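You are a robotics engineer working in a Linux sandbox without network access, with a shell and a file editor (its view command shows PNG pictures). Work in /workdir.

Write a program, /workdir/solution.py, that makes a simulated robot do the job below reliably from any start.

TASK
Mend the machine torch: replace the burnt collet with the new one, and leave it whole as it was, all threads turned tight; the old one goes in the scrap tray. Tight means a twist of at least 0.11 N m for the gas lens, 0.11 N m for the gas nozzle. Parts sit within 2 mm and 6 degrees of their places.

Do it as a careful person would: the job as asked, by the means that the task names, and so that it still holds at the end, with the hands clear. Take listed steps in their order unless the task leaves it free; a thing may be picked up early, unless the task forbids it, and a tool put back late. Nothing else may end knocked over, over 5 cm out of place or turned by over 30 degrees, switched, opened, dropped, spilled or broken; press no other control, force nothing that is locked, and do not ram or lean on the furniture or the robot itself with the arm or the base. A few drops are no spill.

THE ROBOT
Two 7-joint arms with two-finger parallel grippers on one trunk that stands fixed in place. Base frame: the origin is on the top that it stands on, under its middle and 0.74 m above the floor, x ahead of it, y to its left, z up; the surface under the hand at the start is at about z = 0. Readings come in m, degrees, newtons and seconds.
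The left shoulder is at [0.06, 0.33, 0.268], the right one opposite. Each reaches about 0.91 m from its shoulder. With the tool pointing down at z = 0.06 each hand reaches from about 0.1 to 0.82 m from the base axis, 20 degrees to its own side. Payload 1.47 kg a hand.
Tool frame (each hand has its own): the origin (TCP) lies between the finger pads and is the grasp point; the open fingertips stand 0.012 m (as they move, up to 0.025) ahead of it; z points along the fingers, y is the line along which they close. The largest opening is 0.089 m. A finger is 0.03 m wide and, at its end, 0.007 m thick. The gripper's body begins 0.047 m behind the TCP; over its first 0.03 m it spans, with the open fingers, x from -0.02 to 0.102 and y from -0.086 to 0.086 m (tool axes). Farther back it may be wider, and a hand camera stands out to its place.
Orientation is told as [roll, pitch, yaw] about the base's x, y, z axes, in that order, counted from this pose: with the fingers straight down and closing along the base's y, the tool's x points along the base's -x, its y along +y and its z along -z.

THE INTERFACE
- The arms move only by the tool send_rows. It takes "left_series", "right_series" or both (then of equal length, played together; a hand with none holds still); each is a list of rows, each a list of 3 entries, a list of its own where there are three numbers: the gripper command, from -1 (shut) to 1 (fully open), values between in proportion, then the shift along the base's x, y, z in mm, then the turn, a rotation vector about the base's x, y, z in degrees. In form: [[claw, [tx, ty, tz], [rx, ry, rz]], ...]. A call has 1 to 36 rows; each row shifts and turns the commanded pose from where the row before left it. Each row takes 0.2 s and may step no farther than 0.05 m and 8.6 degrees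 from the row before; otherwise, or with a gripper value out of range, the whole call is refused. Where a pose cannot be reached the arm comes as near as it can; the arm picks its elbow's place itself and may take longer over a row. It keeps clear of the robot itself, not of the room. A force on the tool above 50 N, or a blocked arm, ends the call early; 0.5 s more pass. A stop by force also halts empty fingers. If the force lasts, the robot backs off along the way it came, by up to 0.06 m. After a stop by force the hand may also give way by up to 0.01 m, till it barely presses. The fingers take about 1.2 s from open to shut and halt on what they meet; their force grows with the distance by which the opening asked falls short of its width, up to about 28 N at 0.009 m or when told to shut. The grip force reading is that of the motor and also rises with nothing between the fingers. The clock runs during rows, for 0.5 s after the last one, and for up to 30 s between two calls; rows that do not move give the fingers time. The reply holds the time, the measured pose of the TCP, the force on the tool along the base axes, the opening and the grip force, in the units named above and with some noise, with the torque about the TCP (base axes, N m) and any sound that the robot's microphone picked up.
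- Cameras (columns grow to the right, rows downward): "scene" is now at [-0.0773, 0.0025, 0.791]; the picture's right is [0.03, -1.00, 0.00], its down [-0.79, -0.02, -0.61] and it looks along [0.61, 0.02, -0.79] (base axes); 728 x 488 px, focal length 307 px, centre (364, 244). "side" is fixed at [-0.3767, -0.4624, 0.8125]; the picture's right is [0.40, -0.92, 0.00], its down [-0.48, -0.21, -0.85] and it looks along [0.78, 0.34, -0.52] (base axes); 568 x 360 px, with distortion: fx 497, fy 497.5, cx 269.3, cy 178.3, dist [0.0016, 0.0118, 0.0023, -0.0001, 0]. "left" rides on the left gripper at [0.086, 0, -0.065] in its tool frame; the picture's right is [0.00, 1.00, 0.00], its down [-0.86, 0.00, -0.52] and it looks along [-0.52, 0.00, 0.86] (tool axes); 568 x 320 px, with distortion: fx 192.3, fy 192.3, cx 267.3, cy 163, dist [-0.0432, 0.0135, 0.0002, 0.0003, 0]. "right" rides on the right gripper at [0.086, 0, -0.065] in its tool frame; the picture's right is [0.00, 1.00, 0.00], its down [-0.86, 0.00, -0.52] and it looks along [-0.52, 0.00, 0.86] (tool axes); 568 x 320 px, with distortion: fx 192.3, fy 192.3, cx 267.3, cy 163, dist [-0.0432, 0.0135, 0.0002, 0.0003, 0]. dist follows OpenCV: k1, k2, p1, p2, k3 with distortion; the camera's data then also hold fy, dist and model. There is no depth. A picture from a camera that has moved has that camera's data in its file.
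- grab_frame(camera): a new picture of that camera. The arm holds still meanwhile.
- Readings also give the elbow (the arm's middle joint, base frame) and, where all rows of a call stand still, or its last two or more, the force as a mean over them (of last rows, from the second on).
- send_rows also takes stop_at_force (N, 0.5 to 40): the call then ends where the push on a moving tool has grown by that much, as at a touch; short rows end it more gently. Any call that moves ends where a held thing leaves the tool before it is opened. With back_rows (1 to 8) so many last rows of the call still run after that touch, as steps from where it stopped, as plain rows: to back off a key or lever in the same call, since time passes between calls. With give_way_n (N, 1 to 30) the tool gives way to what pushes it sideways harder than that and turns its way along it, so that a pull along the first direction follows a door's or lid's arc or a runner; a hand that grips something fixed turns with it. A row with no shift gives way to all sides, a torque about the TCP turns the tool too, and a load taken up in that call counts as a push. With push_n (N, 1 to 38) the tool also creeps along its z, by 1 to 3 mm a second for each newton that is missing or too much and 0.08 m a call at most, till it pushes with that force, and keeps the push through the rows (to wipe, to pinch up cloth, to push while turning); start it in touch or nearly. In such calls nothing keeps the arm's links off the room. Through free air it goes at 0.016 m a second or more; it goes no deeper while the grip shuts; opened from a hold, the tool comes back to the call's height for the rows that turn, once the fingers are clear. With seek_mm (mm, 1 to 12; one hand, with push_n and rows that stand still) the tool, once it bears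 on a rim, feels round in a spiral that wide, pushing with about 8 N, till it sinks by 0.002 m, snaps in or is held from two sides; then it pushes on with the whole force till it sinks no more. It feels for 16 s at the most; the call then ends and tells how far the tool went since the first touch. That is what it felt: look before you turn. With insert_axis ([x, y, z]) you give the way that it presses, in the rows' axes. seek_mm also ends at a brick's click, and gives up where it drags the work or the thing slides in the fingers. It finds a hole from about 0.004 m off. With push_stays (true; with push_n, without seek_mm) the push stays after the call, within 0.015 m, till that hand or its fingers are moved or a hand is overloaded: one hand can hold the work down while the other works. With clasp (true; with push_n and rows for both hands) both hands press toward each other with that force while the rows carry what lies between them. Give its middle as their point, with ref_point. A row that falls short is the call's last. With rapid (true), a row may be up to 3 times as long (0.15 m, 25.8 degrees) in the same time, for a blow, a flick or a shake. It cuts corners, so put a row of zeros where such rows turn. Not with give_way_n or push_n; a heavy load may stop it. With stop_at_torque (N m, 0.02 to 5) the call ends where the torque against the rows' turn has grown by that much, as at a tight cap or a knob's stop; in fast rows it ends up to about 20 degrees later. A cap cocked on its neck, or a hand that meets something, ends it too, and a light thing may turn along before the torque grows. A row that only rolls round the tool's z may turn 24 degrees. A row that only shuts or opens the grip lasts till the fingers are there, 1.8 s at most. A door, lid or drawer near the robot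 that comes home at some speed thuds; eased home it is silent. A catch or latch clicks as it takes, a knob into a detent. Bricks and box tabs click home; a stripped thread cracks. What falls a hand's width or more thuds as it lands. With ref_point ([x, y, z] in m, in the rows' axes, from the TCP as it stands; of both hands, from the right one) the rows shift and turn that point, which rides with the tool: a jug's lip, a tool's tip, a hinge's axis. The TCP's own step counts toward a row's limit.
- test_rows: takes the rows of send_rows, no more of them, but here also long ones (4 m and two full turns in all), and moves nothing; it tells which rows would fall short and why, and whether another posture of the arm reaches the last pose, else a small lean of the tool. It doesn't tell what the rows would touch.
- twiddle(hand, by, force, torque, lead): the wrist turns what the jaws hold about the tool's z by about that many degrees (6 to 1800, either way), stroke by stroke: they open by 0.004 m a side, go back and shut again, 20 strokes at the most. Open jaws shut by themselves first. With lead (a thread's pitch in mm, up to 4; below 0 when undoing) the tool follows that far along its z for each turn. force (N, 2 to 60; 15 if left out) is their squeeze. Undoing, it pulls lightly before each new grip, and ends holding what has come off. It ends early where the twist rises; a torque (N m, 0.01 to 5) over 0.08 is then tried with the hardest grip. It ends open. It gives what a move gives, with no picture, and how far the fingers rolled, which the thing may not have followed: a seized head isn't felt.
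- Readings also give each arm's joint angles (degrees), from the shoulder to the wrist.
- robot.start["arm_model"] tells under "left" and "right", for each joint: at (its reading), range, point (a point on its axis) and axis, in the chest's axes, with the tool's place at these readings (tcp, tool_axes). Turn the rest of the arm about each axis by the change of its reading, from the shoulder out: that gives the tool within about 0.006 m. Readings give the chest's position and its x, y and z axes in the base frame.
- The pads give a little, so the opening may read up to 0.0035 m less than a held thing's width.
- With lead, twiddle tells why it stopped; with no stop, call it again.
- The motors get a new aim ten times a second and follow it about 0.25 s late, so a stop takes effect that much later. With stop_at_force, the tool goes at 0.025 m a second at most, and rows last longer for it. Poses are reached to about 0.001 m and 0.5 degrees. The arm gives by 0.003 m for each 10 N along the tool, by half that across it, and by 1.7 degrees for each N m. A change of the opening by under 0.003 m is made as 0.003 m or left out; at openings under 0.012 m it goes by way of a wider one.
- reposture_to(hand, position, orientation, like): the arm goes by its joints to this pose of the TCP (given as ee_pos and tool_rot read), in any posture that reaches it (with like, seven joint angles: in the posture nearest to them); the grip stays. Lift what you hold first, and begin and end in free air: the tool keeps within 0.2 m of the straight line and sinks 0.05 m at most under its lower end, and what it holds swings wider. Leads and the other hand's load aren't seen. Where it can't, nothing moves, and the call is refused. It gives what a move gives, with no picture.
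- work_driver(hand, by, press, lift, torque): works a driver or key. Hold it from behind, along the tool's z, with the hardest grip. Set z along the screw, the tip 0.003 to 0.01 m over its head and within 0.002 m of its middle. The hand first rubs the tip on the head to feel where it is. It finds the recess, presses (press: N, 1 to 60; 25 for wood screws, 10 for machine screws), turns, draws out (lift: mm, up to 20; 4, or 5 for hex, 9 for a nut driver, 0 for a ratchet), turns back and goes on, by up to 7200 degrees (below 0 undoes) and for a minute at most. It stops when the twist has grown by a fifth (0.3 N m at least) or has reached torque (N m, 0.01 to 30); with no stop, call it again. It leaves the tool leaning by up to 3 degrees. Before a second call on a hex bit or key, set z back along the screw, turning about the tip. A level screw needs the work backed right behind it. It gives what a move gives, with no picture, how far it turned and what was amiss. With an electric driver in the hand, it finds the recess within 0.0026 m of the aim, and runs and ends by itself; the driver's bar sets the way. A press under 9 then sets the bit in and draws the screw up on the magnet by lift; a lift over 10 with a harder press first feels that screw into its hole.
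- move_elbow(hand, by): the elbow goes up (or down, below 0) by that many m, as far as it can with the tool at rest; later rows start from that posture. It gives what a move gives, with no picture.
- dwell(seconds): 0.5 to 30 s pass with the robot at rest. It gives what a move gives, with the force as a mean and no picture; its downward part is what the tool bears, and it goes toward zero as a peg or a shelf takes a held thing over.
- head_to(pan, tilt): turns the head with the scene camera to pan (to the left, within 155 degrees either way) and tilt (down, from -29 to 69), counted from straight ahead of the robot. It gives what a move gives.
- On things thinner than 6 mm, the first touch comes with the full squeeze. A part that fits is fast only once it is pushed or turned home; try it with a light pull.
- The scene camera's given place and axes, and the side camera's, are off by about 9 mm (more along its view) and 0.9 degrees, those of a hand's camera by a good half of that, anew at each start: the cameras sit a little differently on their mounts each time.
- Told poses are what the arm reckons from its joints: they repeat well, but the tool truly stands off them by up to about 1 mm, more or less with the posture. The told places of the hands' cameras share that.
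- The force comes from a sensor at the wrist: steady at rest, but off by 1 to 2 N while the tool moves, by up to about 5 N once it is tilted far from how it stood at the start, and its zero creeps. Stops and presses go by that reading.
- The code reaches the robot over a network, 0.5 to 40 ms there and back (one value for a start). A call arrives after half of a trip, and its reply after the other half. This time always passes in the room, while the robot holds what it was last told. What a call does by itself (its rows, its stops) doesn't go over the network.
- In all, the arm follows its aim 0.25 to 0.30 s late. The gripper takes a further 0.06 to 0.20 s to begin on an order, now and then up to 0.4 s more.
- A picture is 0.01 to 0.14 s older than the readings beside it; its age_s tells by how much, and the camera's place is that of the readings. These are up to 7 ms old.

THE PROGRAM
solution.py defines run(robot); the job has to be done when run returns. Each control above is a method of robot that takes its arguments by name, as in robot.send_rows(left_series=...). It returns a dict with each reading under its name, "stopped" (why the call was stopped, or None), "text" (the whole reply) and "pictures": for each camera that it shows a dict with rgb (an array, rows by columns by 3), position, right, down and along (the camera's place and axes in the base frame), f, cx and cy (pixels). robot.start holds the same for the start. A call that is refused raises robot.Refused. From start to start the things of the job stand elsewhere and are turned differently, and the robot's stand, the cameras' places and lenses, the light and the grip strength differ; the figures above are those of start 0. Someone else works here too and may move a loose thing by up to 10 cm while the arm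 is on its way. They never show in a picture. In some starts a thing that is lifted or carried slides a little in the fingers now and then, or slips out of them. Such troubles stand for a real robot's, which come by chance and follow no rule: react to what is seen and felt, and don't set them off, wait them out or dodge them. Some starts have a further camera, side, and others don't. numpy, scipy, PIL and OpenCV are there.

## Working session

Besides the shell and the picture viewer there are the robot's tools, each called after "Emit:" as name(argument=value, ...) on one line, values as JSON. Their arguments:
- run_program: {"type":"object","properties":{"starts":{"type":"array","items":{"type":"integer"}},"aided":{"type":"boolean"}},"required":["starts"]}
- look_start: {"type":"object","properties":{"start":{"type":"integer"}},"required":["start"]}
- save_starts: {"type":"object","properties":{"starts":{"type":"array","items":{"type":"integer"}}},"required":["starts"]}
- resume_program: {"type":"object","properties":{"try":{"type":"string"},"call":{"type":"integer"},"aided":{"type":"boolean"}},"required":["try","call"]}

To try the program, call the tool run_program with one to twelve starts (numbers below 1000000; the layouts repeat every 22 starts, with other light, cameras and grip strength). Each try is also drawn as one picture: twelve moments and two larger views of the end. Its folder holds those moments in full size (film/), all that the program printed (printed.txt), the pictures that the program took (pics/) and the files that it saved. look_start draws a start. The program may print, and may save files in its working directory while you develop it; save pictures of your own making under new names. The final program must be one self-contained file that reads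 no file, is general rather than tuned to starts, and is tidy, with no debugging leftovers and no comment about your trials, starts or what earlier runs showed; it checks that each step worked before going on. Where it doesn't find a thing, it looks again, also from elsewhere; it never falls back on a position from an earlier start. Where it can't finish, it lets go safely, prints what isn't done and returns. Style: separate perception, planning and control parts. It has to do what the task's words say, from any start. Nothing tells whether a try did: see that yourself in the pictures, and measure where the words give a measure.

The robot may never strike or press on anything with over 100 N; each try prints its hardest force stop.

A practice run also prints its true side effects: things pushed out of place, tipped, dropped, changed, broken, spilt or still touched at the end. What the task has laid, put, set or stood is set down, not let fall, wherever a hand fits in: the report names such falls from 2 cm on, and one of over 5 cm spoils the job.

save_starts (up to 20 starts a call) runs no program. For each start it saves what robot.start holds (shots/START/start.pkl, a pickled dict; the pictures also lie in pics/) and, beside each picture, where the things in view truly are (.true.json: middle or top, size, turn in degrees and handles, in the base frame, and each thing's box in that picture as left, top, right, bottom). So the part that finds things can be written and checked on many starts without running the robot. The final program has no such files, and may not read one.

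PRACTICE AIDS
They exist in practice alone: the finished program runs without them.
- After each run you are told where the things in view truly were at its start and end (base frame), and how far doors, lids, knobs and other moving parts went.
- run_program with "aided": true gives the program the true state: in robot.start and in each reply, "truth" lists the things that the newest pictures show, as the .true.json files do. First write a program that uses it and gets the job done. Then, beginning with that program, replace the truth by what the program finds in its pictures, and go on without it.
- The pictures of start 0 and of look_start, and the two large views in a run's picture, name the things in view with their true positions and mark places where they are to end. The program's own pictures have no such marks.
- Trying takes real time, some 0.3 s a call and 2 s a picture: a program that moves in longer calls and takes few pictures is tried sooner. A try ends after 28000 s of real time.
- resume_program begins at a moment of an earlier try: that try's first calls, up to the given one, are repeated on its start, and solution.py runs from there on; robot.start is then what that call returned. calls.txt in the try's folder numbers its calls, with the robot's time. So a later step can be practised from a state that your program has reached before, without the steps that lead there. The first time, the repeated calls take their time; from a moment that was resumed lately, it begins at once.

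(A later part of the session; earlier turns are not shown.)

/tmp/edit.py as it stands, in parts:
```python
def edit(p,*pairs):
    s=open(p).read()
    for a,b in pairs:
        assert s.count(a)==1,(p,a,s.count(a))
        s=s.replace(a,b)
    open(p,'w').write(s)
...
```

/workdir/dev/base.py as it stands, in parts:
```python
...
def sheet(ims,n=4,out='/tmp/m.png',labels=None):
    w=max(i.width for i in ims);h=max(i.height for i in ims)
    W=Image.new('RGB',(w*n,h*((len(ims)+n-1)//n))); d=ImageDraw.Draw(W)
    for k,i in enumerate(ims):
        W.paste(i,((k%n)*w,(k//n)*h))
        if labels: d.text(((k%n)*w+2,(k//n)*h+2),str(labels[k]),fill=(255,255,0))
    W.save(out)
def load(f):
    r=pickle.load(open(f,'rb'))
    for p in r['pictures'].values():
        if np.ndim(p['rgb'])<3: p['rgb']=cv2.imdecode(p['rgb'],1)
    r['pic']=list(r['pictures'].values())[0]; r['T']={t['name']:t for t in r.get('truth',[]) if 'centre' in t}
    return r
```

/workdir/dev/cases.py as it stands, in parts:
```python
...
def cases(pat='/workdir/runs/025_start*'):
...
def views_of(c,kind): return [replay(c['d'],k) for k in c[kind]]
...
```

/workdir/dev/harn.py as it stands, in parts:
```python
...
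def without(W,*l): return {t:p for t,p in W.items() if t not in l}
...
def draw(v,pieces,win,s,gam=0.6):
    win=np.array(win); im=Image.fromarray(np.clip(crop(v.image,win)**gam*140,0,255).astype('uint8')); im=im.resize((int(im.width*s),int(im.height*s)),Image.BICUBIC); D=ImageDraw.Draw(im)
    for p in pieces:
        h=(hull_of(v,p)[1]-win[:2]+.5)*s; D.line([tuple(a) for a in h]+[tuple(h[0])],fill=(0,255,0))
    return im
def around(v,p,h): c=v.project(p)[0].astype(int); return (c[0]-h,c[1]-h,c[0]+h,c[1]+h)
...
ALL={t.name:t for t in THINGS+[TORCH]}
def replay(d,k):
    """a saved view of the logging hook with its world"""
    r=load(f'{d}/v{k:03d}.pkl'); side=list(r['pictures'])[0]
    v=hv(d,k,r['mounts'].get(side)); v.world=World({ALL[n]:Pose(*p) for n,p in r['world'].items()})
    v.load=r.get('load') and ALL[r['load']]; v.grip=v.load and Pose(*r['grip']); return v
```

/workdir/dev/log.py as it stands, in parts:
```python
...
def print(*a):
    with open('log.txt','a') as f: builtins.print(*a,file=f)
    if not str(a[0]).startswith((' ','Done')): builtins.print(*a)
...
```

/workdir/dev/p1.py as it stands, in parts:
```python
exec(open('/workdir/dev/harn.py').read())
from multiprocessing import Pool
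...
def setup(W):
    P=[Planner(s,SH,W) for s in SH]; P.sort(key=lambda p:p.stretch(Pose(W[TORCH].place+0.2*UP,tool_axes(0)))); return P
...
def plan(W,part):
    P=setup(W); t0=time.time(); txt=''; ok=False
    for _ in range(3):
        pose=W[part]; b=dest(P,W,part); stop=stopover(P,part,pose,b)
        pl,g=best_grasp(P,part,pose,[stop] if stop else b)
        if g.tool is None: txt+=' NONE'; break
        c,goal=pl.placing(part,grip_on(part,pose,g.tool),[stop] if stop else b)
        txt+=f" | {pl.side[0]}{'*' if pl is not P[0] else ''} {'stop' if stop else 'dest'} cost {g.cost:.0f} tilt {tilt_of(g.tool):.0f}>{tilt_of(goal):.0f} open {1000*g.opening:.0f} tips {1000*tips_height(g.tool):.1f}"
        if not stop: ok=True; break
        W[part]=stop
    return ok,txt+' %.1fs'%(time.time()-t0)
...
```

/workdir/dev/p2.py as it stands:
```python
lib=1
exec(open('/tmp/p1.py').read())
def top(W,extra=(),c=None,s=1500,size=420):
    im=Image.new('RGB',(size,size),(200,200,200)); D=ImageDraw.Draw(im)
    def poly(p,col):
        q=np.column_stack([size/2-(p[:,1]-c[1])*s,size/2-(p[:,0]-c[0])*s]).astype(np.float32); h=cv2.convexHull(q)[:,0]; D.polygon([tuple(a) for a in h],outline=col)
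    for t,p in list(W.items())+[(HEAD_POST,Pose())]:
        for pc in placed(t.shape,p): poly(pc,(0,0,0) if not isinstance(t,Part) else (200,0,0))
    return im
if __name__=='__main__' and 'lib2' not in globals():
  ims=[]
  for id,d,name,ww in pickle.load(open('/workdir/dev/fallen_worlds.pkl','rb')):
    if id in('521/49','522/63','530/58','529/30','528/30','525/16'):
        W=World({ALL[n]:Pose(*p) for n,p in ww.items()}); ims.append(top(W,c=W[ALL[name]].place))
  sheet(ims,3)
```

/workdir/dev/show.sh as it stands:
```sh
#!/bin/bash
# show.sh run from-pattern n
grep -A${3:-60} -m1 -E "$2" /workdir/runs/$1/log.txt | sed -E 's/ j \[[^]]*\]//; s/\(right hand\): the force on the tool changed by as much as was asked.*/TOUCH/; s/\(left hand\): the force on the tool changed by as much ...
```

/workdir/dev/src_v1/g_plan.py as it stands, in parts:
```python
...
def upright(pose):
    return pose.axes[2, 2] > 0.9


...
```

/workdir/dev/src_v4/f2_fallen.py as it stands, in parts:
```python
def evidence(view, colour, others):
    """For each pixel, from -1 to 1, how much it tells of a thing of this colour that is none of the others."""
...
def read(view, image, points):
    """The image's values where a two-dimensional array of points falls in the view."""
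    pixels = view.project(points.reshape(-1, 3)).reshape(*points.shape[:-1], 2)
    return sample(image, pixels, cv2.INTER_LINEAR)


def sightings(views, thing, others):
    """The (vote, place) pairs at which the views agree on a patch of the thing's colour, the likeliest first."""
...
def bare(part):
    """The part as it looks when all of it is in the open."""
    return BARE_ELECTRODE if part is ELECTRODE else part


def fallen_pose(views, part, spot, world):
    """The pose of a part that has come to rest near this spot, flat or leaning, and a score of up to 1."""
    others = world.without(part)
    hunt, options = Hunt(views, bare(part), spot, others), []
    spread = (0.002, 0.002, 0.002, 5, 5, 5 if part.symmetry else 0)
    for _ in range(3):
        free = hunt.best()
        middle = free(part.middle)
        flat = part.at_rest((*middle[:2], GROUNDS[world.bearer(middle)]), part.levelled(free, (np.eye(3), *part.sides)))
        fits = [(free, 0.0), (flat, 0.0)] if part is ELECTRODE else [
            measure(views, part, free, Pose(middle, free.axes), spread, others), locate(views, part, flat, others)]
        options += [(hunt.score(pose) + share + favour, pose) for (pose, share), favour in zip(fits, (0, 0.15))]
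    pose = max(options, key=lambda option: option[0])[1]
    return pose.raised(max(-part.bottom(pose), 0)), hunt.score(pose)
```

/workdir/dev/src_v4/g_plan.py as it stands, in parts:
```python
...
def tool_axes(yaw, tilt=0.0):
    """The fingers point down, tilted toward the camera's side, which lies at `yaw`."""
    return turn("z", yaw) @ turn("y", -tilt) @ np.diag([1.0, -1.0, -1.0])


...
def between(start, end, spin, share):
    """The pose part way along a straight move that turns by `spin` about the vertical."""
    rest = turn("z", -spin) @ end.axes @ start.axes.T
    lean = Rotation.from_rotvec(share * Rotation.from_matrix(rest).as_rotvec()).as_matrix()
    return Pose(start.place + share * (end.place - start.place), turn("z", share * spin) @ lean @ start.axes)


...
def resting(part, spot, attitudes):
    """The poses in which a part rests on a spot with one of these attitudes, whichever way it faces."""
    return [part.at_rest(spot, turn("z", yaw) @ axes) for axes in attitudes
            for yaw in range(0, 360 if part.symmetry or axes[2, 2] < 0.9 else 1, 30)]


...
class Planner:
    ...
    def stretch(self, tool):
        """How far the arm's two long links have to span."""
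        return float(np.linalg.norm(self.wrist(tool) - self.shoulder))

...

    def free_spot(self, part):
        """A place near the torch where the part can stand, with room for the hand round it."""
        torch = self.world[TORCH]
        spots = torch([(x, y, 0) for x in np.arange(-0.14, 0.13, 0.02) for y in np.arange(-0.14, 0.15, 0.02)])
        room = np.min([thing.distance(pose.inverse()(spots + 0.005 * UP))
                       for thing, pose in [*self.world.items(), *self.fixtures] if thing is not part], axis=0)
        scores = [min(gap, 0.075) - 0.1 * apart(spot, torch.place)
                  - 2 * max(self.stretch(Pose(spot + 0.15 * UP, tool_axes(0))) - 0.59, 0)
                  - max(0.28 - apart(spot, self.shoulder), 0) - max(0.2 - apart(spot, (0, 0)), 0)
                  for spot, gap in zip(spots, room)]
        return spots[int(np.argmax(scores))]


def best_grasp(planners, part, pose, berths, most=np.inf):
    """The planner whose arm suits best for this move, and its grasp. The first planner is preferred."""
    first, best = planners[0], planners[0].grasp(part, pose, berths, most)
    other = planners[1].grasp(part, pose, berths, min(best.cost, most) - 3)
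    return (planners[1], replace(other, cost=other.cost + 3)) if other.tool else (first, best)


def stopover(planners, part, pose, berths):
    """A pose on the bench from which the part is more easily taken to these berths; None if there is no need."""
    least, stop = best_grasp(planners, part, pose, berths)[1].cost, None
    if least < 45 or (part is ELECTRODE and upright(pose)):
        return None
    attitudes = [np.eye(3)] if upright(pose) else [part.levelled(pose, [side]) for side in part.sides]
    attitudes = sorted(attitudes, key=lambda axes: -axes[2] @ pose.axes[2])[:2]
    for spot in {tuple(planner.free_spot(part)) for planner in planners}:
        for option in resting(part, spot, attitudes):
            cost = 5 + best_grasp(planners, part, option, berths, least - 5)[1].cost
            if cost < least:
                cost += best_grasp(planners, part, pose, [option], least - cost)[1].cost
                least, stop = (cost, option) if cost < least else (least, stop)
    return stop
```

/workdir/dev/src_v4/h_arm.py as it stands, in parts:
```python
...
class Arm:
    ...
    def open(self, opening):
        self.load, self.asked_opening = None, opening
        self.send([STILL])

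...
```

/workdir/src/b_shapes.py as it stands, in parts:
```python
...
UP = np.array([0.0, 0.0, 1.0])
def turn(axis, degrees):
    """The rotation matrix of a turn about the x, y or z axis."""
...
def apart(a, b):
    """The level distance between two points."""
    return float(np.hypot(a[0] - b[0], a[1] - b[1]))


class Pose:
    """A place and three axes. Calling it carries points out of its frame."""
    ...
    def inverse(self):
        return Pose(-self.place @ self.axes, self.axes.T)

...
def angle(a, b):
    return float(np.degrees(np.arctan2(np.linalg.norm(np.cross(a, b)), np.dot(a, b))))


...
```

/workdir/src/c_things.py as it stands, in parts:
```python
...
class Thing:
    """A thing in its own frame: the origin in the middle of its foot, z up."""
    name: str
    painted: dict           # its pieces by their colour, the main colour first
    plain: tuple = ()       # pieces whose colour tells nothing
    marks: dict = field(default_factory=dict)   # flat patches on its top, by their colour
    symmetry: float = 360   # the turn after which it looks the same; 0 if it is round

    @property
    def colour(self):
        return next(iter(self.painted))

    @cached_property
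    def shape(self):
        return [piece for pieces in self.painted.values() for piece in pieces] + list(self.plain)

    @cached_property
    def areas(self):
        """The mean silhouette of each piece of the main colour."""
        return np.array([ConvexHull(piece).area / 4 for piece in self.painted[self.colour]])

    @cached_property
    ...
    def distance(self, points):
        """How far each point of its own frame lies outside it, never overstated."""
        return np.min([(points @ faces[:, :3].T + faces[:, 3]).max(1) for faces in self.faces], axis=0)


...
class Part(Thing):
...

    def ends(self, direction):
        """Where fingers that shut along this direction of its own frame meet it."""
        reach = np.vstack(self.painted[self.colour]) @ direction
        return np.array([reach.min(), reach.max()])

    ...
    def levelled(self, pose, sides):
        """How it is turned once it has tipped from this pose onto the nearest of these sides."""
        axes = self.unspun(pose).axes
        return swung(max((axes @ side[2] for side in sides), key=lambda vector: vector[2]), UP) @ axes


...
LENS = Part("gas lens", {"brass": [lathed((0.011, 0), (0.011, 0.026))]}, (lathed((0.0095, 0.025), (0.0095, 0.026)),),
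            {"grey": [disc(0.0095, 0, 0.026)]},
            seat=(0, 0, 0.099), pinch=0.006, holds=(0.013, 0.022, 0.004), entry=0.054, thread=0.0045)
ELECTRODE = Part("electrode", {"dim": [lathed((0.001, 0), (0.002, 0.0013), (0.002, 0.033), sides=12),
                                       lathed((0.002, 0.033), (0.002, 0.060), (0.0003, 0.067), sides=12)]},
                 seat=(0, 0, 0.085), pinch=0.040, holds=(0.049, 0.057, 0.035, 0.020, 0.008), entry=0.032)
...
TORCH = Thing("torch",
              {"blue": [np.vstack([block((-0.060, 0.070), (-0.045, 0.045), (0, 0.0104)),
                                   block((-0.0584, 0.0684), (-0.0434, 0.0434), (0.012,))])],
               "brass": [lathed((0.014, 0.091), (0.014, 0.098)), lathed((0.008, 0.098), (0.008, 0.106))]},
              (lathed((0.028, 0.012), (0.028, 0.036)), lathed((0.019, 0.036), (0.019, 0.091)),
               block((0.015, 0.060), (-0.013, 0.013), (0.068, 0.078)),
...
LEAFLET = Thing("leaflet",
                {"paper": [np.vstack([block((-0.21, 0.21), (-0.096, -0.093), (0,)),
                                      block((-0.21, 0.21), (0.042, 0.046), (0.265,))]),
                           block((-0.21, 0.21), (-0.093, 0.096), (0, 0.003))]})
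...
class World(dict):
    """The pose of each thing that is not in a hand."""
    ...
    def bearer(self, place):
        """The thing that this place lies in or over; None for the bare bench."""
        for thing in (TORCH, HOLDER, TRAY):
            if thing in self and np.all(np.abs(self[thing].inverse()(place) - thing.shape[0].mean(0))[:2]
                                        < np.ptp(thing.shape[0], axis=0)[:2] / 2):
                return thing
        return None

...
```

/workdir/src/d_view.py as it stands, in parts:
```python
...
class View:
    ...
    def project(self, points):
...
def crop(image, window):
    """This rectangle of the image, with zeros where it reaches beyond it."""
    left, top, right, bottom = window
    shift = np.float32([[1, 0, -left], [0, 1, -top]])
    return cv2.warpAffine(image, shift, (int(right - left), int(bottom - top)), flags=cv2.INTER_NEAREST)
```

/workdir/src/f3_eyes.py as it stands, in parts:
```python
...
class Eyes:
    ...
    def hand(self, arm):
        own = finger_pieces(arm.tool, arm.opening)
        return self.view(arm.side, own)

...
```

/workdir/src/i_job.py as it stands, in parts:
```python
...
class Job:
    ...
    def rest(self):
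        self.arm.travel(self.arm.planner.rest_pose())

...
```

View /tmp/m.png

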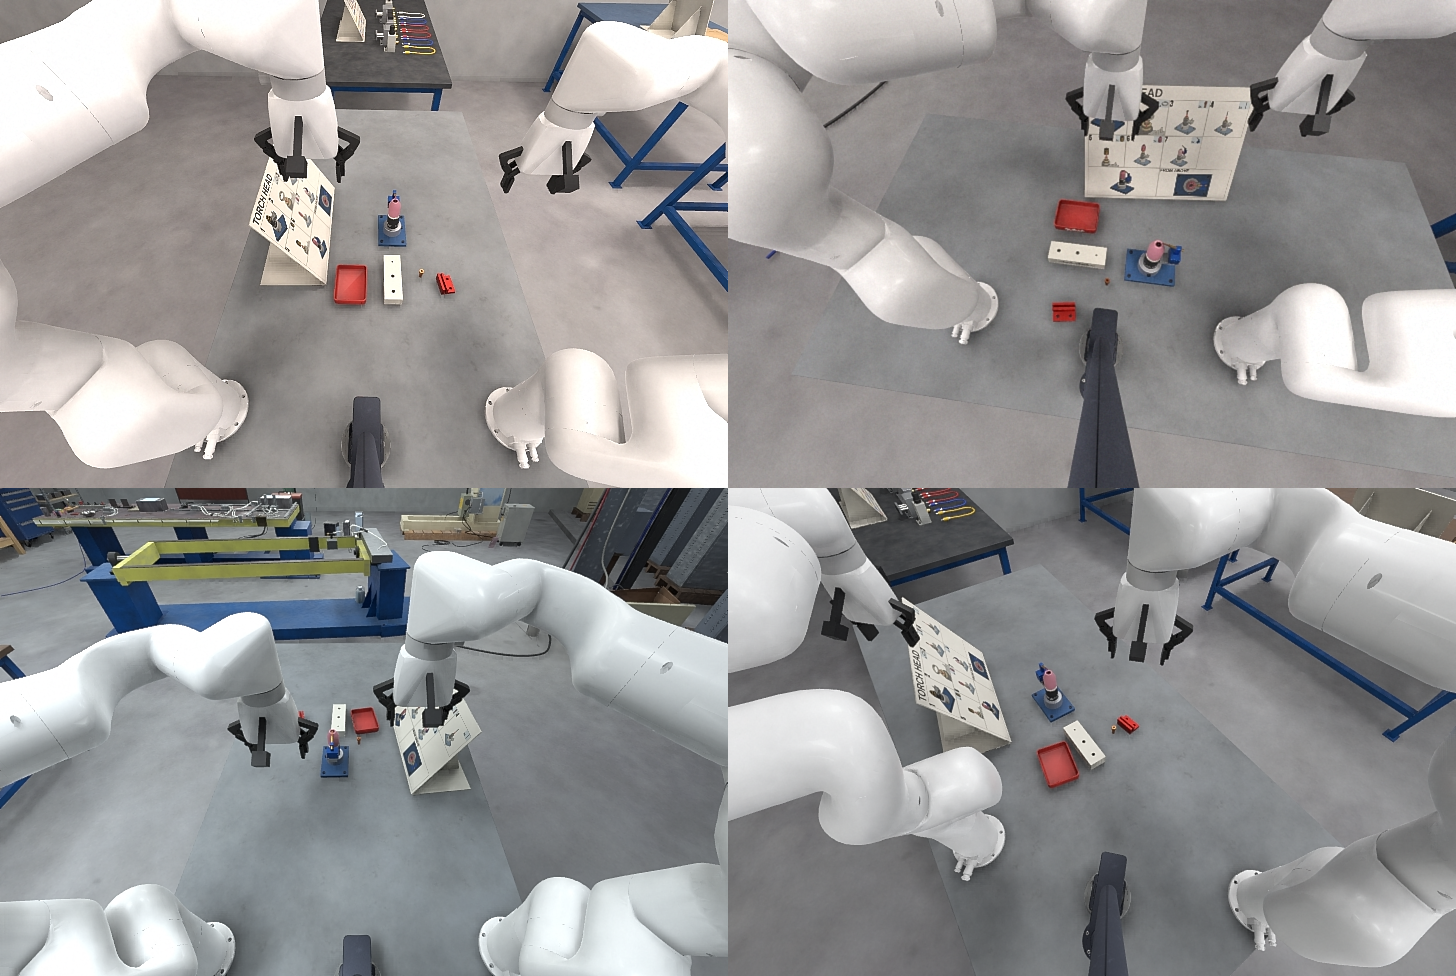

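```bash
cd /workdir && cat > /tmp/ed3.py <<'E'
exec(open('/workdir/dev/edit.py').read())
between('src/g_plan.py','    def free_spot(','def best_grasp','''    def free_spot(self, part, roomy=False):
        """A place near the torch for the part, with room round it for the hand; if `roomy`, for a tilted hand."""
        torch, (along, aside, wanted) = self.world[TORCH], (0.40, 0.22, 0.16) if roomy else (0.14, 0.14, 0.075)
        spots = torch([(x, y, 0) for x in np.arange(-along, along, 0.02) for y in np.arange(-aside, aside + 0.01, 0.02)])
        room = np.min([thing.distance(pose.inverse()(spots + 0.005 * UP))
                       for thing, pose in [*self.world.items(), *self.fixtures] if thing is not part], axis=0)
        scores = [min(gap, wanted) - 0.1 * apart(spot, torch.place)
                  - 2 * max(self.stretch(Pose(spot + 0.15 * UP, tool_axes(0))) - (0.52 if roomy else 0.59), 0)
                  - max(0.28 - apart(spot, self.shoulder), 0) - max(0.2 - apart(spot, (0, 0)), 0)
                  for spot, gap in zip(spots, room)]
        return spots[int(np.argmax(scores))]


''')
between('src/g_plan.py','def stopover(',None,'''def stopover(planners, part, pose, berths):
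    """A pose on the bench from which the part is more easily taken to these berths; None if there is no need."""
    least, stop = best_grasp(planners, part, pose, berths)[1].cost, None
    if least < 45 or (part is ELECTRODE and upright(pose)):
        return None
    spots = {tuple(planner.free_spot(part, roomy=not upright(pose))) for planner in planners}
    attitudes = [np.eye(3)] if upright(pose) else [part.levelled(pose, [side]) for side in part.sides]
    attitudes = sorted(attitudes, key=lambda axes: -axes[2] @ pose.axes[2])[:2]
    for option in (option for spot in spots for option in resting(part, spot, attitudes)):
        cost = 5 + best_grasp(planners, part, option, berths, least - 5)[1].cost
        if cost < least:
            cost += best_grasp(planners, part, pose, [option], least - cost)[1].cost
            least, stop = (cost, option) if cost < least else (least, stop)
    if np.isinf(least):     # it may take more stages; the first brings it into the open as it is
        for spot in (spot for spot in spots if apart(spot, pose.place) > 0.05):
            for option in resting(part, spot, [part.levelled(pose, part.attitudes)]):
                cost = best_grasp(planners, part, pose, [option], least)[1].cost
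                least, stop = (cost, option) if cost < least else (least, stop)
    return stop


''')
edit('src/c_things.py',('''    def ends(self, direction):''','''    @property
    def attitudes(self):
        """Every way in which it may rest."""
        return np.eye(3), turn("y", 180), *self.sides

    def ends(self, direction):'''))
edit('src/f2_fallen.py',('part.levelled(free, (np.eye(3), *part.sides))','part.levelled(free, part.attitudes)'))
E
python3 /tmp/ed3.py; cat > /tmp/p5.py <<'E'
lib2=1
exec(open('/tmp/p2.py').read())
v=replay('/workdir/runs/026_start500',20); W=v.world
W[LENS]=Pose((0.532,0.0717,0.0262),turn('z',-128.5)@turn('y',179.4))
print([p.free_spot(LENS,True) for p in setup(W)])
print(plan(W,LENS))
E
sed -i 's/for _ in range(3):/for _ in range(4):/' /tmp/p1.py; python3 /tmp/p5.py; OMP_NUM_THREADS=1 python3 /tmp/p1.py > /tmp/p1.out; grep -E "stop|NONE" /tmp/p1.out | cut -c1-260
```

```text
[array([0.2515, 0.1777, 0.    ]), array([ 0.2687, -0.2024,  0.    ])]
(True, ' | l* stop cost 43 tilt 55>34 open 42 tips 8.1 | l* dest cost 38 tilt 55>35 open 42 tips 2.6 35.0s')
521/49 burnt collet [ 0.7893 -0.0338  0.0082] lean 84 in scrap tray NONE 7.3s
520/37 electrode [0.2023 0.0443 0.002 ] lean 90 in None | r stop cost 9 tilt 0>0 open 24 tips 2.0 | r dest cost 38 tilt 45>45 open 24 tips 2.0 8.1s
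521/30 electrode [0.6746 0.1297 0.002 ] lean 90 in None | l stop cost 24 tilt 20>20 open 24 tips 2.0 | l dest cost 40 tilt 35>55 open 24 tips 2.0 5.5s
524/37 electrode [ 0.4654 -0.0132  0.032 ] lean 90 in spares holder | r stop cost 12 tilt 0>0 open 24 tips 32.0 | r dest cost 39 tilt 45>45 open 24 tips 2.0 9.4s
525/37 electrode [ 0.2431 -0.0492  0.0157] lean 103 in torch | r stop cost 16 tilt 0>13 open 24 tips 8.1 | r dest cost 37 tilt 45>45 open 24 tips 2.0 8.7s
526/37 electrode [ 0.5113 -0.0133  0.032 ] lean 90 in spares holder | r stop cost 12 tilt 0>0 open 24 tips 32.0 | r dest cost 39 tilt 35>55 open 24 tips 2.0 9.5s
528/37 electrode [ 0.3122 -0.1457  0.002 ] lean 90 in None | r stop cost 14 tilt 0>0 open 24 tips 2.0 | r dest cost 38 tilt 45>45 open 24 tips 2.0 10.3s
529/30 electrode [ 0.4272 -0.0069  0.002 ] lean 90 in None | r stop cost 37 tilt 0>0 open 10 tips 2.0 | r dest cost 39 tilt 35>55 open 24 tips 2.0 15.6s
525/23 gas lens [ 0.3686 -0.168   0.011 ] lean 90 in None | l* stop cost 11 tilt 0>0 open 42 tips 5.0 | r dest cost 34 tilt 55>35 open 42 tips 2.6 6.6s
527/30 gas lens [ 0.3979 -0.2526  0.011 ] lean 90 in None | r stop cost 3 tilt 0>0 open 42 tips 5.0 | r dest cost 35 tilt 35>55 open 42 tips 2.6 5.6s
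528/30 gas lens [0.5831 0.0284 0.011 ] lean 90 in None | r stop cost 3 tilt 0>0 open 42 tips 5.0 | l* dest cost 42 tilt 35>55 open 42 tips 1.1 5.5s
530/30 gas lens [ 0.3313 -0.0261  0.011 ] lean 90 in None | r stop cost 4 tilt 0>0 open 42 tips 5.0 | r dest cost 38 tilt 55>35 open 42 tips 2.6 5.2s
520/16 gas nozzle [ 0.3222 -0.0515  0.018 ] lean 90 in None | r stop cost 5 tilt 0>0 open 56 tips 12.0 | r dest cost 34 tilt 35>55 open 56 tips 5.6 7.4s
521/16 gas nozzle [0.7826 0.2696 0.018 ] lean 90 in None | l stop cost 7 tilt 0>0 open 74 tips 12.0 | l dest cost 32 tilt 45>45 open 56 tips 4.6 5.5s
523/23 gas nozzle [0.5704 0.1543 0.018 ] lean 90 in None | l stop cost 2 tilt 0>0 open 56 tips 12.0 | l dest cost 32 tilt 45>45 open 56 tips 4.6 5.2s
525/16 gas nozzle [ 0.4238 -0.0904  0.018 ] lean 90 in None | l* stop cost 39 tilt 20>20 open 56 tips 18.0 | l* dest cost 36 tilt 55>35 open 56 tips 3.9 12.6s
522/63 new collet [0.793  0.1697 0.0042] lean 84 in None NONE 7.8s
523/46 new collet [0.4191 0.1019 0.0042] lean 84 in None | l stop cost 9 tilt 0>0 open 33 tips 3.9 | l dest cost 32 tilt 45>39 open 33 tips 2.6 4.7s
526/51 new collet [0.558  0.1059 0.0042] lean 84 in None | r stop cost 9 tilt 0>0 open 33 tips 1.7 | r dest cost 32 tilt 35>49 open 33 tips 2.7 5.1s
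528/51 new collet [ 0.5112 -0.0799  0.0032] lean 61 in None | r stop cost 13 tilt 20>3 open 33 tips 11.9 | r dest cost 32 tilt 35>49 open 33 tips 2.7 4.4s
530/58 new collet [ 0.1971 -0.0031  0.0042] lean 84 in None | r stop cost 16 tilt 0>0 open 33 tips 1.7 | r dest cost 35 tilt 55>29 open 33 tips 2.7 4.7s
521/9 wire guide [0.6683 0.0582 0.022 ] lean 100 in None | l stop cost 19 tilt 16>11 open 56 tips 15.2 | l dest cost 32 tilt 35>55 open 56 tips 1.9 8.1s
522/16 wire guide [ 0.7039 -0.1582  0.0116] lean 68 in None | r stop cost 3 tilt 0>1 open 56 tips 10.9 | r dest cost 19 tilt 35>34 open 56 tips 5.7 5.2s
523/9 wire guide [0.4393 0.4091 0.0125] lean 88 in None | l stop cost 4 tilt 1>2 open 56 tips 7.0 | l dest cost 32 tilt 35>55 open 56 tips 1.9 7.7s
524/9 wire guide [ 0.7147 -0.0381  0.0119] lean 68 in None | r stop cost 33 tilt 20>19 open 56 tips 20.1 | r dest cost 19 tilt 35>34 open 56 tips 5.7 10.0s
528/9 wire guide [ 0.4438 -0.0665  0.0417] lean 90 in spares holder | r stop cost 8 tilt 2>21 open 56 tips 35.7 | r dest cost 19 tilt 35>34 open 56 tips 5.7 6.8s
529/9 wire guide [ 0.7301 -0.1319  0.0142] lean 90 in None | r stop cost 6 tilt 0>0 open 56 tips 8.2 | r dest cost 32 tilt 35>55 open 56 tips 1.9 7.3s
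```

```bash
cd /workdir && dev/show.sh 026_start506 "DROP gas lens" 42 170 | grep -v " go "; cat > /tmp/f1.py <<'E'
exec(open('/workdir/dev/harn.py').read())
d='/workdir/runs/026_start506'
ims=[];labs=[]
for k in range(15,24):
    v=replay(d,k); t=v.r['T'].get('gas lens'); c=np.array([0.570,-0.113,0.025])
    w=around(v,c,50)
    ims.append(draw(v,[],w,3)); labs.append(f'{k} {t and t["centre"]}')
    e=crop(evidence(v,'brass',v.world.without(LENS)),w)
    ims.append(Image.fromarray(((e+1)*127).astype('uint8')).resize((300,300)).convert('RGB')); labs.append('')
sheet(ims,6,labels=labs)
for ks in ((15,16,17),(18,19,20),(21,22,23)):
    vs=[replay(d,k) for k in ks]; print([(round(float(a),2),b) for a,b in sightings(vs,LENS,vs[0].world.without(LENS))[:5]])
E
python3 /tmp/f1.py
```

```text
DROP gas lens [ 0.5687 -0.1132  0.1759]
Trying again, since the gas lens has left the fingers.
      r free_hand/open 1 t 237.2 p [0.5497, -0.1361, 0.2056] e [-0.2 -0.1  0.1] r [0.2, 0.2, -104.9] F [0.1, -0.2, 0.4] Tz 0.01 w 0.012 
   v015 right look_at
   v016 right look_at
   v017 right look_at
   v018 right look_at
   v019 right look_at
   v020 right look_at
   * find_part False gas lens cpu 0.1
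   v021 right look_at
   v022 right look_at
   v023 right look_at
   * find_part False gas lens cpu 0.0
   v024 right look_at
   v025 right look_at
   v026 right look_at
   * find_part False gas lens cpu 0.0
   v027 right look_at
   v028 right look_at
   v029 right look_at
   v030 right look_at
   v031 right look_at
[(0.42, array([ 0.5691, -0.1154,  0.0162]))]
[(0.25, array([0.2795, 0.3299, 0.0093])), (0.19, array([ 0.5711, -0.1188,  0.0148])), (0.09, array([0.7174, 0.1512, 0.0474]))]
[(0.39, array([ 0.5696, -0.1164,  0.0171])), (0.11, array([0.744 , 0.2371, 0.0097]))]
```

View /tmp/m.png

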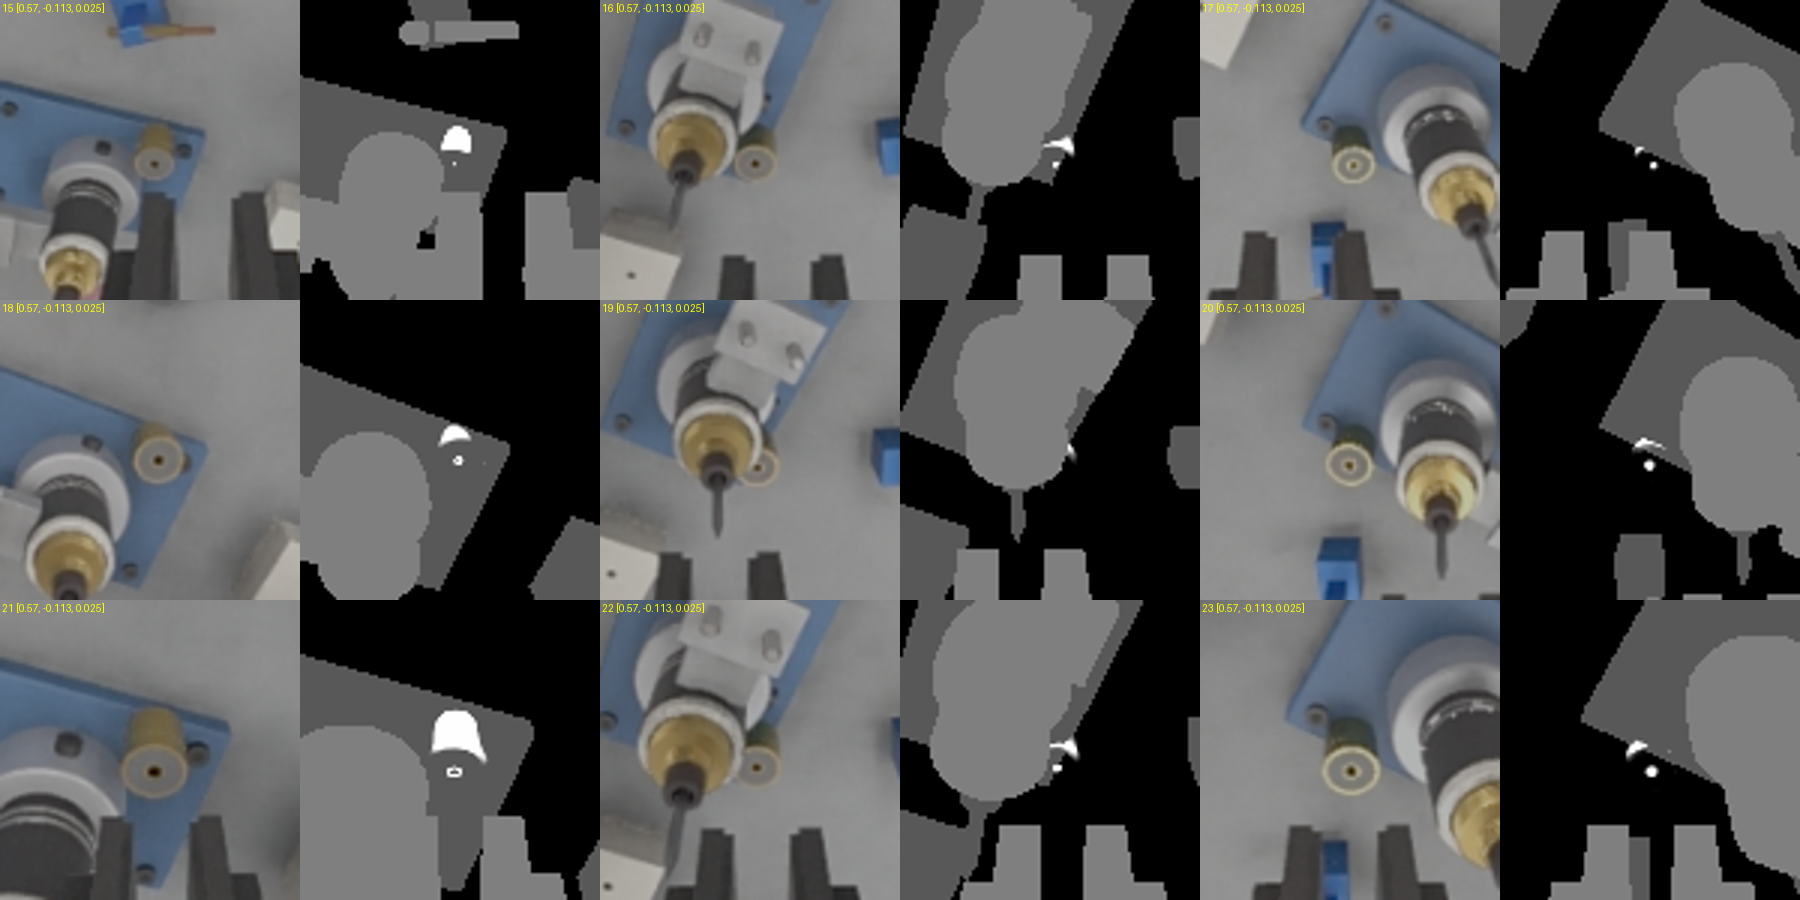

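```bash
cd /workdir && cat /tmp/t3.py dev/cases.py; cat > /tmp/f2.py <<'E'
exec(open('/workdir/dev/harn.py').read())
d='/workdir/runs/026_start506'
for k in (16,17,20,23):
    v=replay(d,k); c=np.array([0.570,-0.113,0.0]); to=(v.camera.place-c)*(1,1,0); to/=np.linalg.norm(to)
    hsv=cv2.cvtColor(cv2.GaussianBlur(v.image,(0,0),0.6),cv2.COLOR_RGB2HSV)
    print(k,[tuple(np.round(hsv[tuple(v.project(c+0.011*to+z*UP)[0][::-1].round().astype(int))].astype(float),2).tolist()) for z in (0.016,0.022,0.028,0.034)])
E
python3 /tmp/f2.py
```

```text
exec(open('/workdir/dev/cases.py').read())
from multiprocessing import Pool
cv2.setNumThreads(1)
C=pickle.load(open('/workdir/dev/cases.pkl','rb'))
def mid(th,p): c=np.vstack(th.shape); return p((c.min(0)+c.max(0))/2)
def one(c):
    t=c['t']; part=ALL[c['name']]; t0=time.time()
    ws=views_of(c,'wide'); vs=views_of(c,'close'); W=World(ws[0].world.without(part)); others=dict(W)
    s=sightings(ws,bare(part),others); s=[(v,p) for v,p in s if apart(p,c['near'])<0.35]; d=[np.linalg.norm(p-t['centre']) for _,p in s]
    k=next((i for i,x in enumerate(d) if x<0.04),None)
    txt=f"{c['id']} {c['name']} z {t['centre'][2]} far {apart(c['near'],t['centre']):.2f} wide rank {k} vote {None if k is None else round(float(s[k][0]),2)} others {[round(float(v),2) for i,(v,_) in enumerate(s) if d[i]>=0.04][:4]}"
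    txt+=' sock '+str([round(agreement(vs,part,p,others,0.001)[0],2) for p in W.sockets(part) if apart(p.place,t['centre'])<0.15])
    txt+=' widesock '+str([round(agreement(ws,part,p,others,0.001)[0],2) for p in W.sockets(part) if apart(p.place,c['near'])<0.15])
    e=Eyes(None,W); ok=e.find_part(vs,part,np.array(t['centre']))
    if ok: fit=W[part]; txt+=f" err {np.round(1000*(mid(part,fit)-t['centre']),1)} tilt {angle(fit.axes[:,2],UP):.0f}/{t['tilt']} low {1000*part.bottom(fit):.1f}"
    else: txt+=' NOT FOUND'
    return txt+' %.1fs'%(time.time()-t0),ok and (c['id'],c['d'],part.name,{k.name:(p.place,p.axes) for k,p in W.items()})
sel=[c for c in C if (len(sys.argv)<2 or c['name'] in sys.argv[1:])]
sel.sort(key=lambda c:c['name'])
out=[]
with Pool(2) as p:
    for txt,w in p.imap(one,sel):
        print(txt,flush=True)
        if w: out.append(w)
if len(sys.argv)<2: pickle.dump(out,open('/workdir/dev/fallen_worlds.pkl','wb'))
exec(open('/workdir/dev/harn.py').read())
import re
def cases(pat='/workdir/runs/025_start*'):
    out=[]
    for d in sorted(glob.glob(pat)):
        idx={k:(side,tag) for k,side,tag,_ in index(d)}
        for line in open(d+'/log.txt'):
            m=re.match(r'CASE (.*?) (\d+) (\[.*\])',line)
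            if m:
                k=int(m[2]); ks={'wide':[],'close':[]}
                while k in idx and idx[k][1] in('wide','close','mend'):
                    if idx[k][1] in ks: ks[idx[k][1]].append(k)
                    k+=1
                c=dict(d=d,name=m[1],near=np.array(eval(m[3])),**ks); c['id']=d[-3:]+'/'+m[2]
                out.append(c)
    return out
def views_of(c,kind): return [replay(c['d'],k) for k in c[kind]]
def truth_of(c):
    t=None
    for k in c['wide']+c['close']:
        r=pickle.load(open(f"{c['d']}/v{k:03d}.pkl",'rb')); t={x['name']:x for x in r.get('truth',[])}.get(tname(ALL[c['name']]),t)
    return t
16 [(168.29, 0.12, 0.28), (120.83, 0.14, 0.23), (96.31, 0.22, 0.25), (50.03, 0.43, 0.31)]
17 [(192.94, 0.26, 0.27), (105.01, 0.2, 0.26), (87.77, 0.26, 0.29), (61.2, 0.3, 0.5)]
20 [(193.61, 0.28, 0.28), (161.87, 0.2, 0.25), (102.73, 0.21, 0.26), (53.88, 0.45, 0.39)]
23 [(193.88, 0.26, 0.29), (103.58, 0.21, 0.28), (99.48, 0.21, 0.3), (66.0, 0.39, 0.33)]
```

```bash
cd /workdir && cat > /tmp/f3.py <<'E'
exec(open('/workdir/dev/cases.py').read())
from multiprocessing import Pool
cv2.setNumThreads(1)
C=pickle.load(open('/workdir/dev/cases.pkl','rb'))
C.append(dict(d='/workdir/runs/026_start506',name='gas lens',id='506/21',wide=[18,19,20],close=[21,22,23],t=dict(centre=[0.57,-0.113,0.025])))
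def one(c):
    t=c['t']; part=ALL[c['name']]; txt=[]
    for kind in ('wide','close'):
        vs=views_of(c,kind); W=World(vs[0].world.without(part))
        for vote,p in sightings(vs,bare(part),dict(W)):
            true=np.linalg.norm(p-t['centre'])<0.045
            near=min(np.linalg.norm(v.camera.place-p) for v in vs)<(0.3 if kind=='close' else 0.45)
            if vote>0.22 and near and (not true or (vote<0.5 and kind=='close')):
                pose,score=fallen_pose(vs,part,p,W)
                txt.append(f"{c['id']} {c['name']} {kind} {'TRUE' if true else 'false'} vote {vote:.2f} score {score:.2f} at {p} -> {pose.place} lean {angle(pose.axes[:,2],UP):.0f} (true {t['centre']})")
    return txt
with Pool(2) as p:
    for t in p.imap(one,C):
        for x in t: print(x,flush=True)
E
OMP_NUM_THREADS=1 timeout 570 python3 /tmp/f3.py
```

```text
520/16 gas nozzle wide false vote 0.41 score -0.13 at [0.4839 0.0563 0.0628] -> [0.4943 0.0722 0.0486] lean 65 (true [0.314, -0.026, 0.018])
520/16 gas nozzle wide false vote 0.40 score -0.17 at [ 0.494  -0.1422  0.0441] -> [ 0.5045 -0.1475  0.054 ] lean 180 (true [0.314, -0.026, 0.018])
520/16 gas nozzle close false vote 0.33 score -0.00 at [ 0.5063 -0.1496  0.0379] -> [ 0.5012 -0.1338  0.0426] lean 120 (true [0.314, -0.026, 0.018])
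520/16 gas nozzle close false vote 0.27 score -0.00 at [0.5406 0.062  0.0391] -> [0.5853 0.0686 0.018 ] lean 90 (true [0.314, -0.026, 0.018])
520/16 gas nozzle close false vote 0.23 score -0.05 at [0.4835 0.0668 0.0625] -> [0.5246 0.0784 0.0566] lean 91 (true [0.314, -0.026, 0.018])
520/23 gas lens close false vote 0.48 score 0.21 at [ 0.1841 -0.0627  0.0896] -> [ 0.187  -0.0808  0.0919] lean 86 (true [0.225, -0.1, 0.117])
520/30 gas lens close TRUE vote 0.30 score 0.02 at [ 0.2268 -0.1491  0.0214] -> [ 0.2286 -0.1483  0.012 ] lean 0 (true [0.229, -0.149, 0.025])
520/37 electrode wide false vote 0.29 score 0.54 at [0.4818 0.0364 0.0472] -> [0.4628 0.0452 0.067 ] lean 180 (true [0.171, 0.044, 0.002])
520/37 electrode wide false vote 0.22 score 0.62 at [0.5104 0.0367 0.0381] -> [0.4995 0.0484 0.0567] lean 125 (true [0.171, 0.044, 0.002])
```

```bash
cd /workdir && cat > /tmp/f4.py <<'E'
exec(open('/workdir/dev/cases.py').read())
cv2.setNumThreads(1)
C=pickle.load(open('/workdir/dev/cases.pkl','rb'))
C.append(dict(d='/workdir/runs/026_start506',name='gas lens',id='506/21',wide=[18,19,20],close=[21,22,23],t=dict(centre=[0.57,-0.113,0.025])))
ims=[]
for c in C:
    t=c['t']; part=ALL[c['name']]
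    vs=views_of(c,'close'); W=World(vs[0].world.without(part))
    s=[(round(float(v),2),np.linalg.norm(p-t['centre'])<0.045,p,W.bearer(p)) for v,p in sightings(vs,bare(part),dict(W)) if v>0.2 and apart(p,t['centre'])<0.25]
    tv=max([v for v,tr,*_ in s if tr],default=0)
    fl=[(v,p.round(2).tolist(),round(float(LEAFLET.distance(W[LEAFLET].inverse()([p]))[0]),3)) for v,tr,p,b in s if not tr]
    if tv<0.65 or fl: print(c['id'],c['name'],'true',tv,'z',t['centre'][2],'false',fl[:4])
    if c['id'] in('520/30','506/21'):
        for v in vs: ims.append(draw(v,[],around(v,np.array(t['centre']),50),4))
sheet(ims,3)
E
OMP_NUM_THREADS=1 timeout 570 python3 /tmp/f4.py
```

```text
520/16 gas nozzle true 0.98 z 0.018 false [(0.33, [0.51, -0.15, 0.04], 0.0), (0.27, [0.54, 0.06, 0.04], 0.036), (0.23, [0.48, 0.07, 0.06], 0.0)]
520/23 gas lens true 0.5 z 0.117 false [(0.48, [0.18, -0.06, 0.09], 0.283)]
520/30 gas lens true 0.3 z 0.025 false []
520/37 electrode true 0.63 z 0.002 false []
520/44 burnt collet true 0.67 z 0.102 false [(0.84, [0.23, -0.15, 0.01], 0.225), (0.74, [0.24, 0.01, 0.0], 0.193), (0.6, [0.26, -0.05, 0.01], 0.186), (0.47, [0.11, -0.28, 0.0], 0.343)]
520/51 burnt collet true 0.9 z 0.005 false [(0.75, [0.47, 0.06, 0.05], 0.005), (0.58, [0.24, -0.14, 0.03], 0.222), (0.52, [0.25, -0.16, 0.01], 0.206), (0.41, [0.26, -0.05, 0.01], 0.188)]
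521/30 electrode true 0.98 z 0.002 false [(0.39, [0.7, 0.04, 0.03], 0.182), (0.3, [0.66, 0.05, 0.03], 0.193)]
521/42 burnt collet true 0.7 z 0.102 false [(0.94, [0.72, -0.03, 0.01], 0.109), (0.64, [0.68, 0.01, 0.04], 0.164), (0.57, [0.76, 0.24, 0.01], 0.339), (0.55, [0.67, 0.06, 0.01], 0.193)]
521/49 burnt collet true 0.56 z 0.009 false [(0.73, [0.69, 0.03, 0.02], 0.163), (0.7, [0.77, -0.16, 0.05], 0.003), (0.62, [0.73, 0.04, 0.01], 0.172), (0.57, [0.66, 0.03, 0.01], 0.169)]
521/56 new collet true 0.91 z 0.016 false [(0.49, [0.72, 0.02, 0.04], 0.161)]
522/9 wire guide true 0.47 z 0.12 false [(0.4, [0.73, -0.07, 0.07], 0.266)]
522/16 wire guide true 0.95 z 0.012 false [(0.24, [0.77, -0.3, 0.08], 0.477)]
522/30 gas lens true 0.98 z 0.011 false [(0.25, [0.76, -0.15, 0.01], 0.321)]
522/37 electrode true 0 z 0.118 false [(0.36, [0.72, -0.15, 0.03], 0.32), (0.26, [0.75, -0.17, 0.03], 0.338), (0.25, [0.72, -0.16, 0.01], 0.321), (0.24, [0.71, -0.14, 0.02], 0.304)]
522/44 electrode true 0.88 z 0.002 false [(0.25, [0.69, -0.17, 0.03], 0.326)]
522/51 burnt collet true 0.72 z 0.02 false [(0.52, [0.44, 0.02, 0.02], 0.127), (0.41, [0.47, 0.01, 0.02], 0.135), (0.3, [0.62, 0.23, 0.02], 0.02), (0.27, [0.6, 0.19, 0.05], 0.013)]
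523/16 gas nozzle true 0.52 z 0.122 false []
523/30 gas lens true 0.48 z 0.117 false []
523/37 gas lens true 0.5 z 0.117 false [(0.48, [0.51, 0.22, 0.09], 0.563)]
524/16 gas nozzle true 0.64 z 0.027 false []
524/30 electrode true 0 z 0.118 false []
524/44 burnt collet true 0.61 z 0.009 false [(0.5, [0.38, 0.15, 0.01], 0.188), (0.43, [0.27, 0.08, 0.0], 0.304), (0.43, [0.44, -0.02, 0.01], 0.14), (0.34, [0.58, 0.02, 0.0], 0.055)]
525/16 gas nozzle true 0.97 z 0.018 false [(0.42, [0.46, -0.14, 0.04], 0.002), (0.24, [0.54, 0.09, 0.03], 0.03)]
525/23 gas lens true 0.98 z 0.011 false [(0.23, [0.36, -0.01, 0.05], 0.086), (0.23, [0.35, 0.03, 0.03], 0.097)]
525/30 electrode true 0 z 0.118 false [(0.38, [0.36, -0.0, 0.04], 0.091), (0.25, [0.38, -0.02, 0.01], 0.065), (0.22, [0.46, -0.17, 0.04], 0.002)]
525/37 electrode true 0.97 z 0.008 false [(0.44, [0.38, -0.01, 0.01], 0.061), (0.39, [0.37, 0.01, 0.0], 0.07), (0.37, [0.36, 0.0, 0.05], 0.084), (0.35, [0.35, 0.02, 0.02], 0.097)]
525/44 burnt collet true 0.98 z 0.005 false [(0.52, [0.28, 0.1, 0.04], 0.177), (0.45, [0.37, 0.02, 0.03], 0.084), (0.44, [0.26, -0.05, 0.01], 0.166), (0.43, [0.19, -0.05, 0.01], 0.227)]
525/52 new collet true 0.95 z 0.016 false [(0.4, [0.39, 0.02, 0.06], 0.063)]
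526/30 electrode true 0 z 0.118 false []
526/44 burnt collet true 0.86 z 0.016 false [(0.63, [0.51, 0.1, 0.01], 0.069), (0.39, [0.6, 0.01, 0.01], 0.136), (0.36, [0.66, 0.22, 0.04], 0.024), (0.34, [0.45, 0.15, 0.02], 0.115)]
527/9 wire guide true 0.53 z 0.12 false []
527/23 gas nozzle true 0.97 z 0.027 false [(0.31, [0.72, 0.21, 0.04], 0.007), (0.28, [0.53, 0.25, 0.04], 0.02), (0.25, [0.51, 0.24, 0.06], 0.001)]
527/37 electrode true 0 z 0.118 false [(0.38, [0.61, -0.12, 0.03], 0.292), (0.31, [0.62, -0.1, 0.05], 0.283), (0.25, [0.62, -0.12, 0.02], 0.289)]
527/44 electrode true 0 z 0.04 false [(0.26, [0.61, -0.11, 0.04], 0.287), (0.24, [0.58, -0.1, 0.02], 0.275), (0.22, [0.61, -0.13, 0.04], 0.303)]
527/51 burnt collet true 0.66 z 0.02 false [(0.52, [0.55, 0.07, 0.05], 0.135), (0.49, [0.37, 0.15, 0.01], 0.067), (0.37, [0.51, 0.23, 0.05], 0.004), (0.35, [0.55, 0.02, 0.01], 0.16)]
527/58 new collet true 0.92 z 0.016 false [(0.25, [0.4, -0.25, 0.01], 0.42)]
528/23 gas lens true 0.57 z 0.117 false [(0.37, [0.44, -0.13, 0.02], 0.244)]
528/44 burnt collet true 0.78 z 0.02 false [(0.41, [0.39, 0.1, 0.01], 0.038), (0.4, [0.49, 0.17, 0.04], 0.005), (0.39, [0.37, 0.1, 0.01], 0.036), (0.38, [0.56, -0.0, 0.03], 0.142)]
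529/9 wire guide true 0.99 z 0.026 false [(0.22, [0.76, -0.29, 0.1], 0.395)]
529/30 electrode true 0.87 z 0.002 false [(0.3, [0.65, 0.14, 0.06], 0.004)]
529/37 burnt collet true 0.77 z 0.102 false [(0.67, [0.6, -0.04, 0.01], 0.124), (0.56, [0.57, -0.1, 0.05], 0.192), (0.45, [0.66, -0.23, 0.02], 0.3), (0.39, [0.64, 0.12, 0.05], 0.002)]
529/44 burnt collet true 0.75 z 0.02 false [(0.4, [0.6, -0.04, 0.01], 0.122), (0.39, [0.43, 0.1, 0.02], 0.099), (0.35, [0.41, 0.1, 0.01], 0.118), (0.31, [0.66, 0.16, 0.02], 0.019)]
530/16 gas nozzle true 0.97 z 0.027 false [(0.54, [0.48, -0.21, 0.04], 0.0)]
530/23 gas lens true 0.57 z 0.117 false []
530/37 electrode true 0.93 z 0.032 false [(0.22, [0.46, -0.02, 0.06], 0.008)]
530/44 burnt collet true 0.66 z 0.102 false [(0.62, [0.23, 0.01, 0.0], 0.184), (0.56, [0.26, -0.05, 0.01], 0.166), (0.41, [0.18, -0.05, 0.06], 0.262), (0.34, [0.26, -0.16, 0.01], 0.178)]
530/51 burnt collet true 0.72 z 0.02 false [(0.5, [0.26, -0.05, 0.01], 0.168), (0.44, [0.19, -0.05, 0.01], 0.227), (0.36, [0.49, -0.03, 0.03], 0.026), (0.34, [0.44, 0.01, 0.06], 0.019)]
530/58 new collet true 0.77 z 0.005 false [(0.46, [0.33, -0.03, 0.01], 0.097)]
533/16 gas nozzle true 0.96 z 0.027 false [(0.29, [0.48, -0.35, 0.03], 0.024), (0.28, [0.53, -0.13, 0.04], 0.04), (0.28, [0.46, -0.34, 0.04], 0.005), (0.24, [0.48, -0.13, 0.07], -0.001)]
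533/30 electrode true 1.0 z 0.002 false [(0.4, [0.34, -0.1, 0.01], 0.106), (0.37, [0.48, -0.15, 0.05], 0.003), (0.34, [0.25, -0.02, 0.04], 0.195), (0.29, [0.35, -0.1, 0.02], 0.101)]
533/37 burnt collet true 0.9 z 0.017 false [(0.67, [0.32, 0.05, 0.01], 0.128), (0.37, [0.33, 0.02, 0.03], 0.125), (0.32, [0.18, 0.02, 0.13], 0.281), (0.28, [0.15, -0.06, 0.13], 0.305)]
506/21 gas lens true 0.39 z 0.025 false []
```

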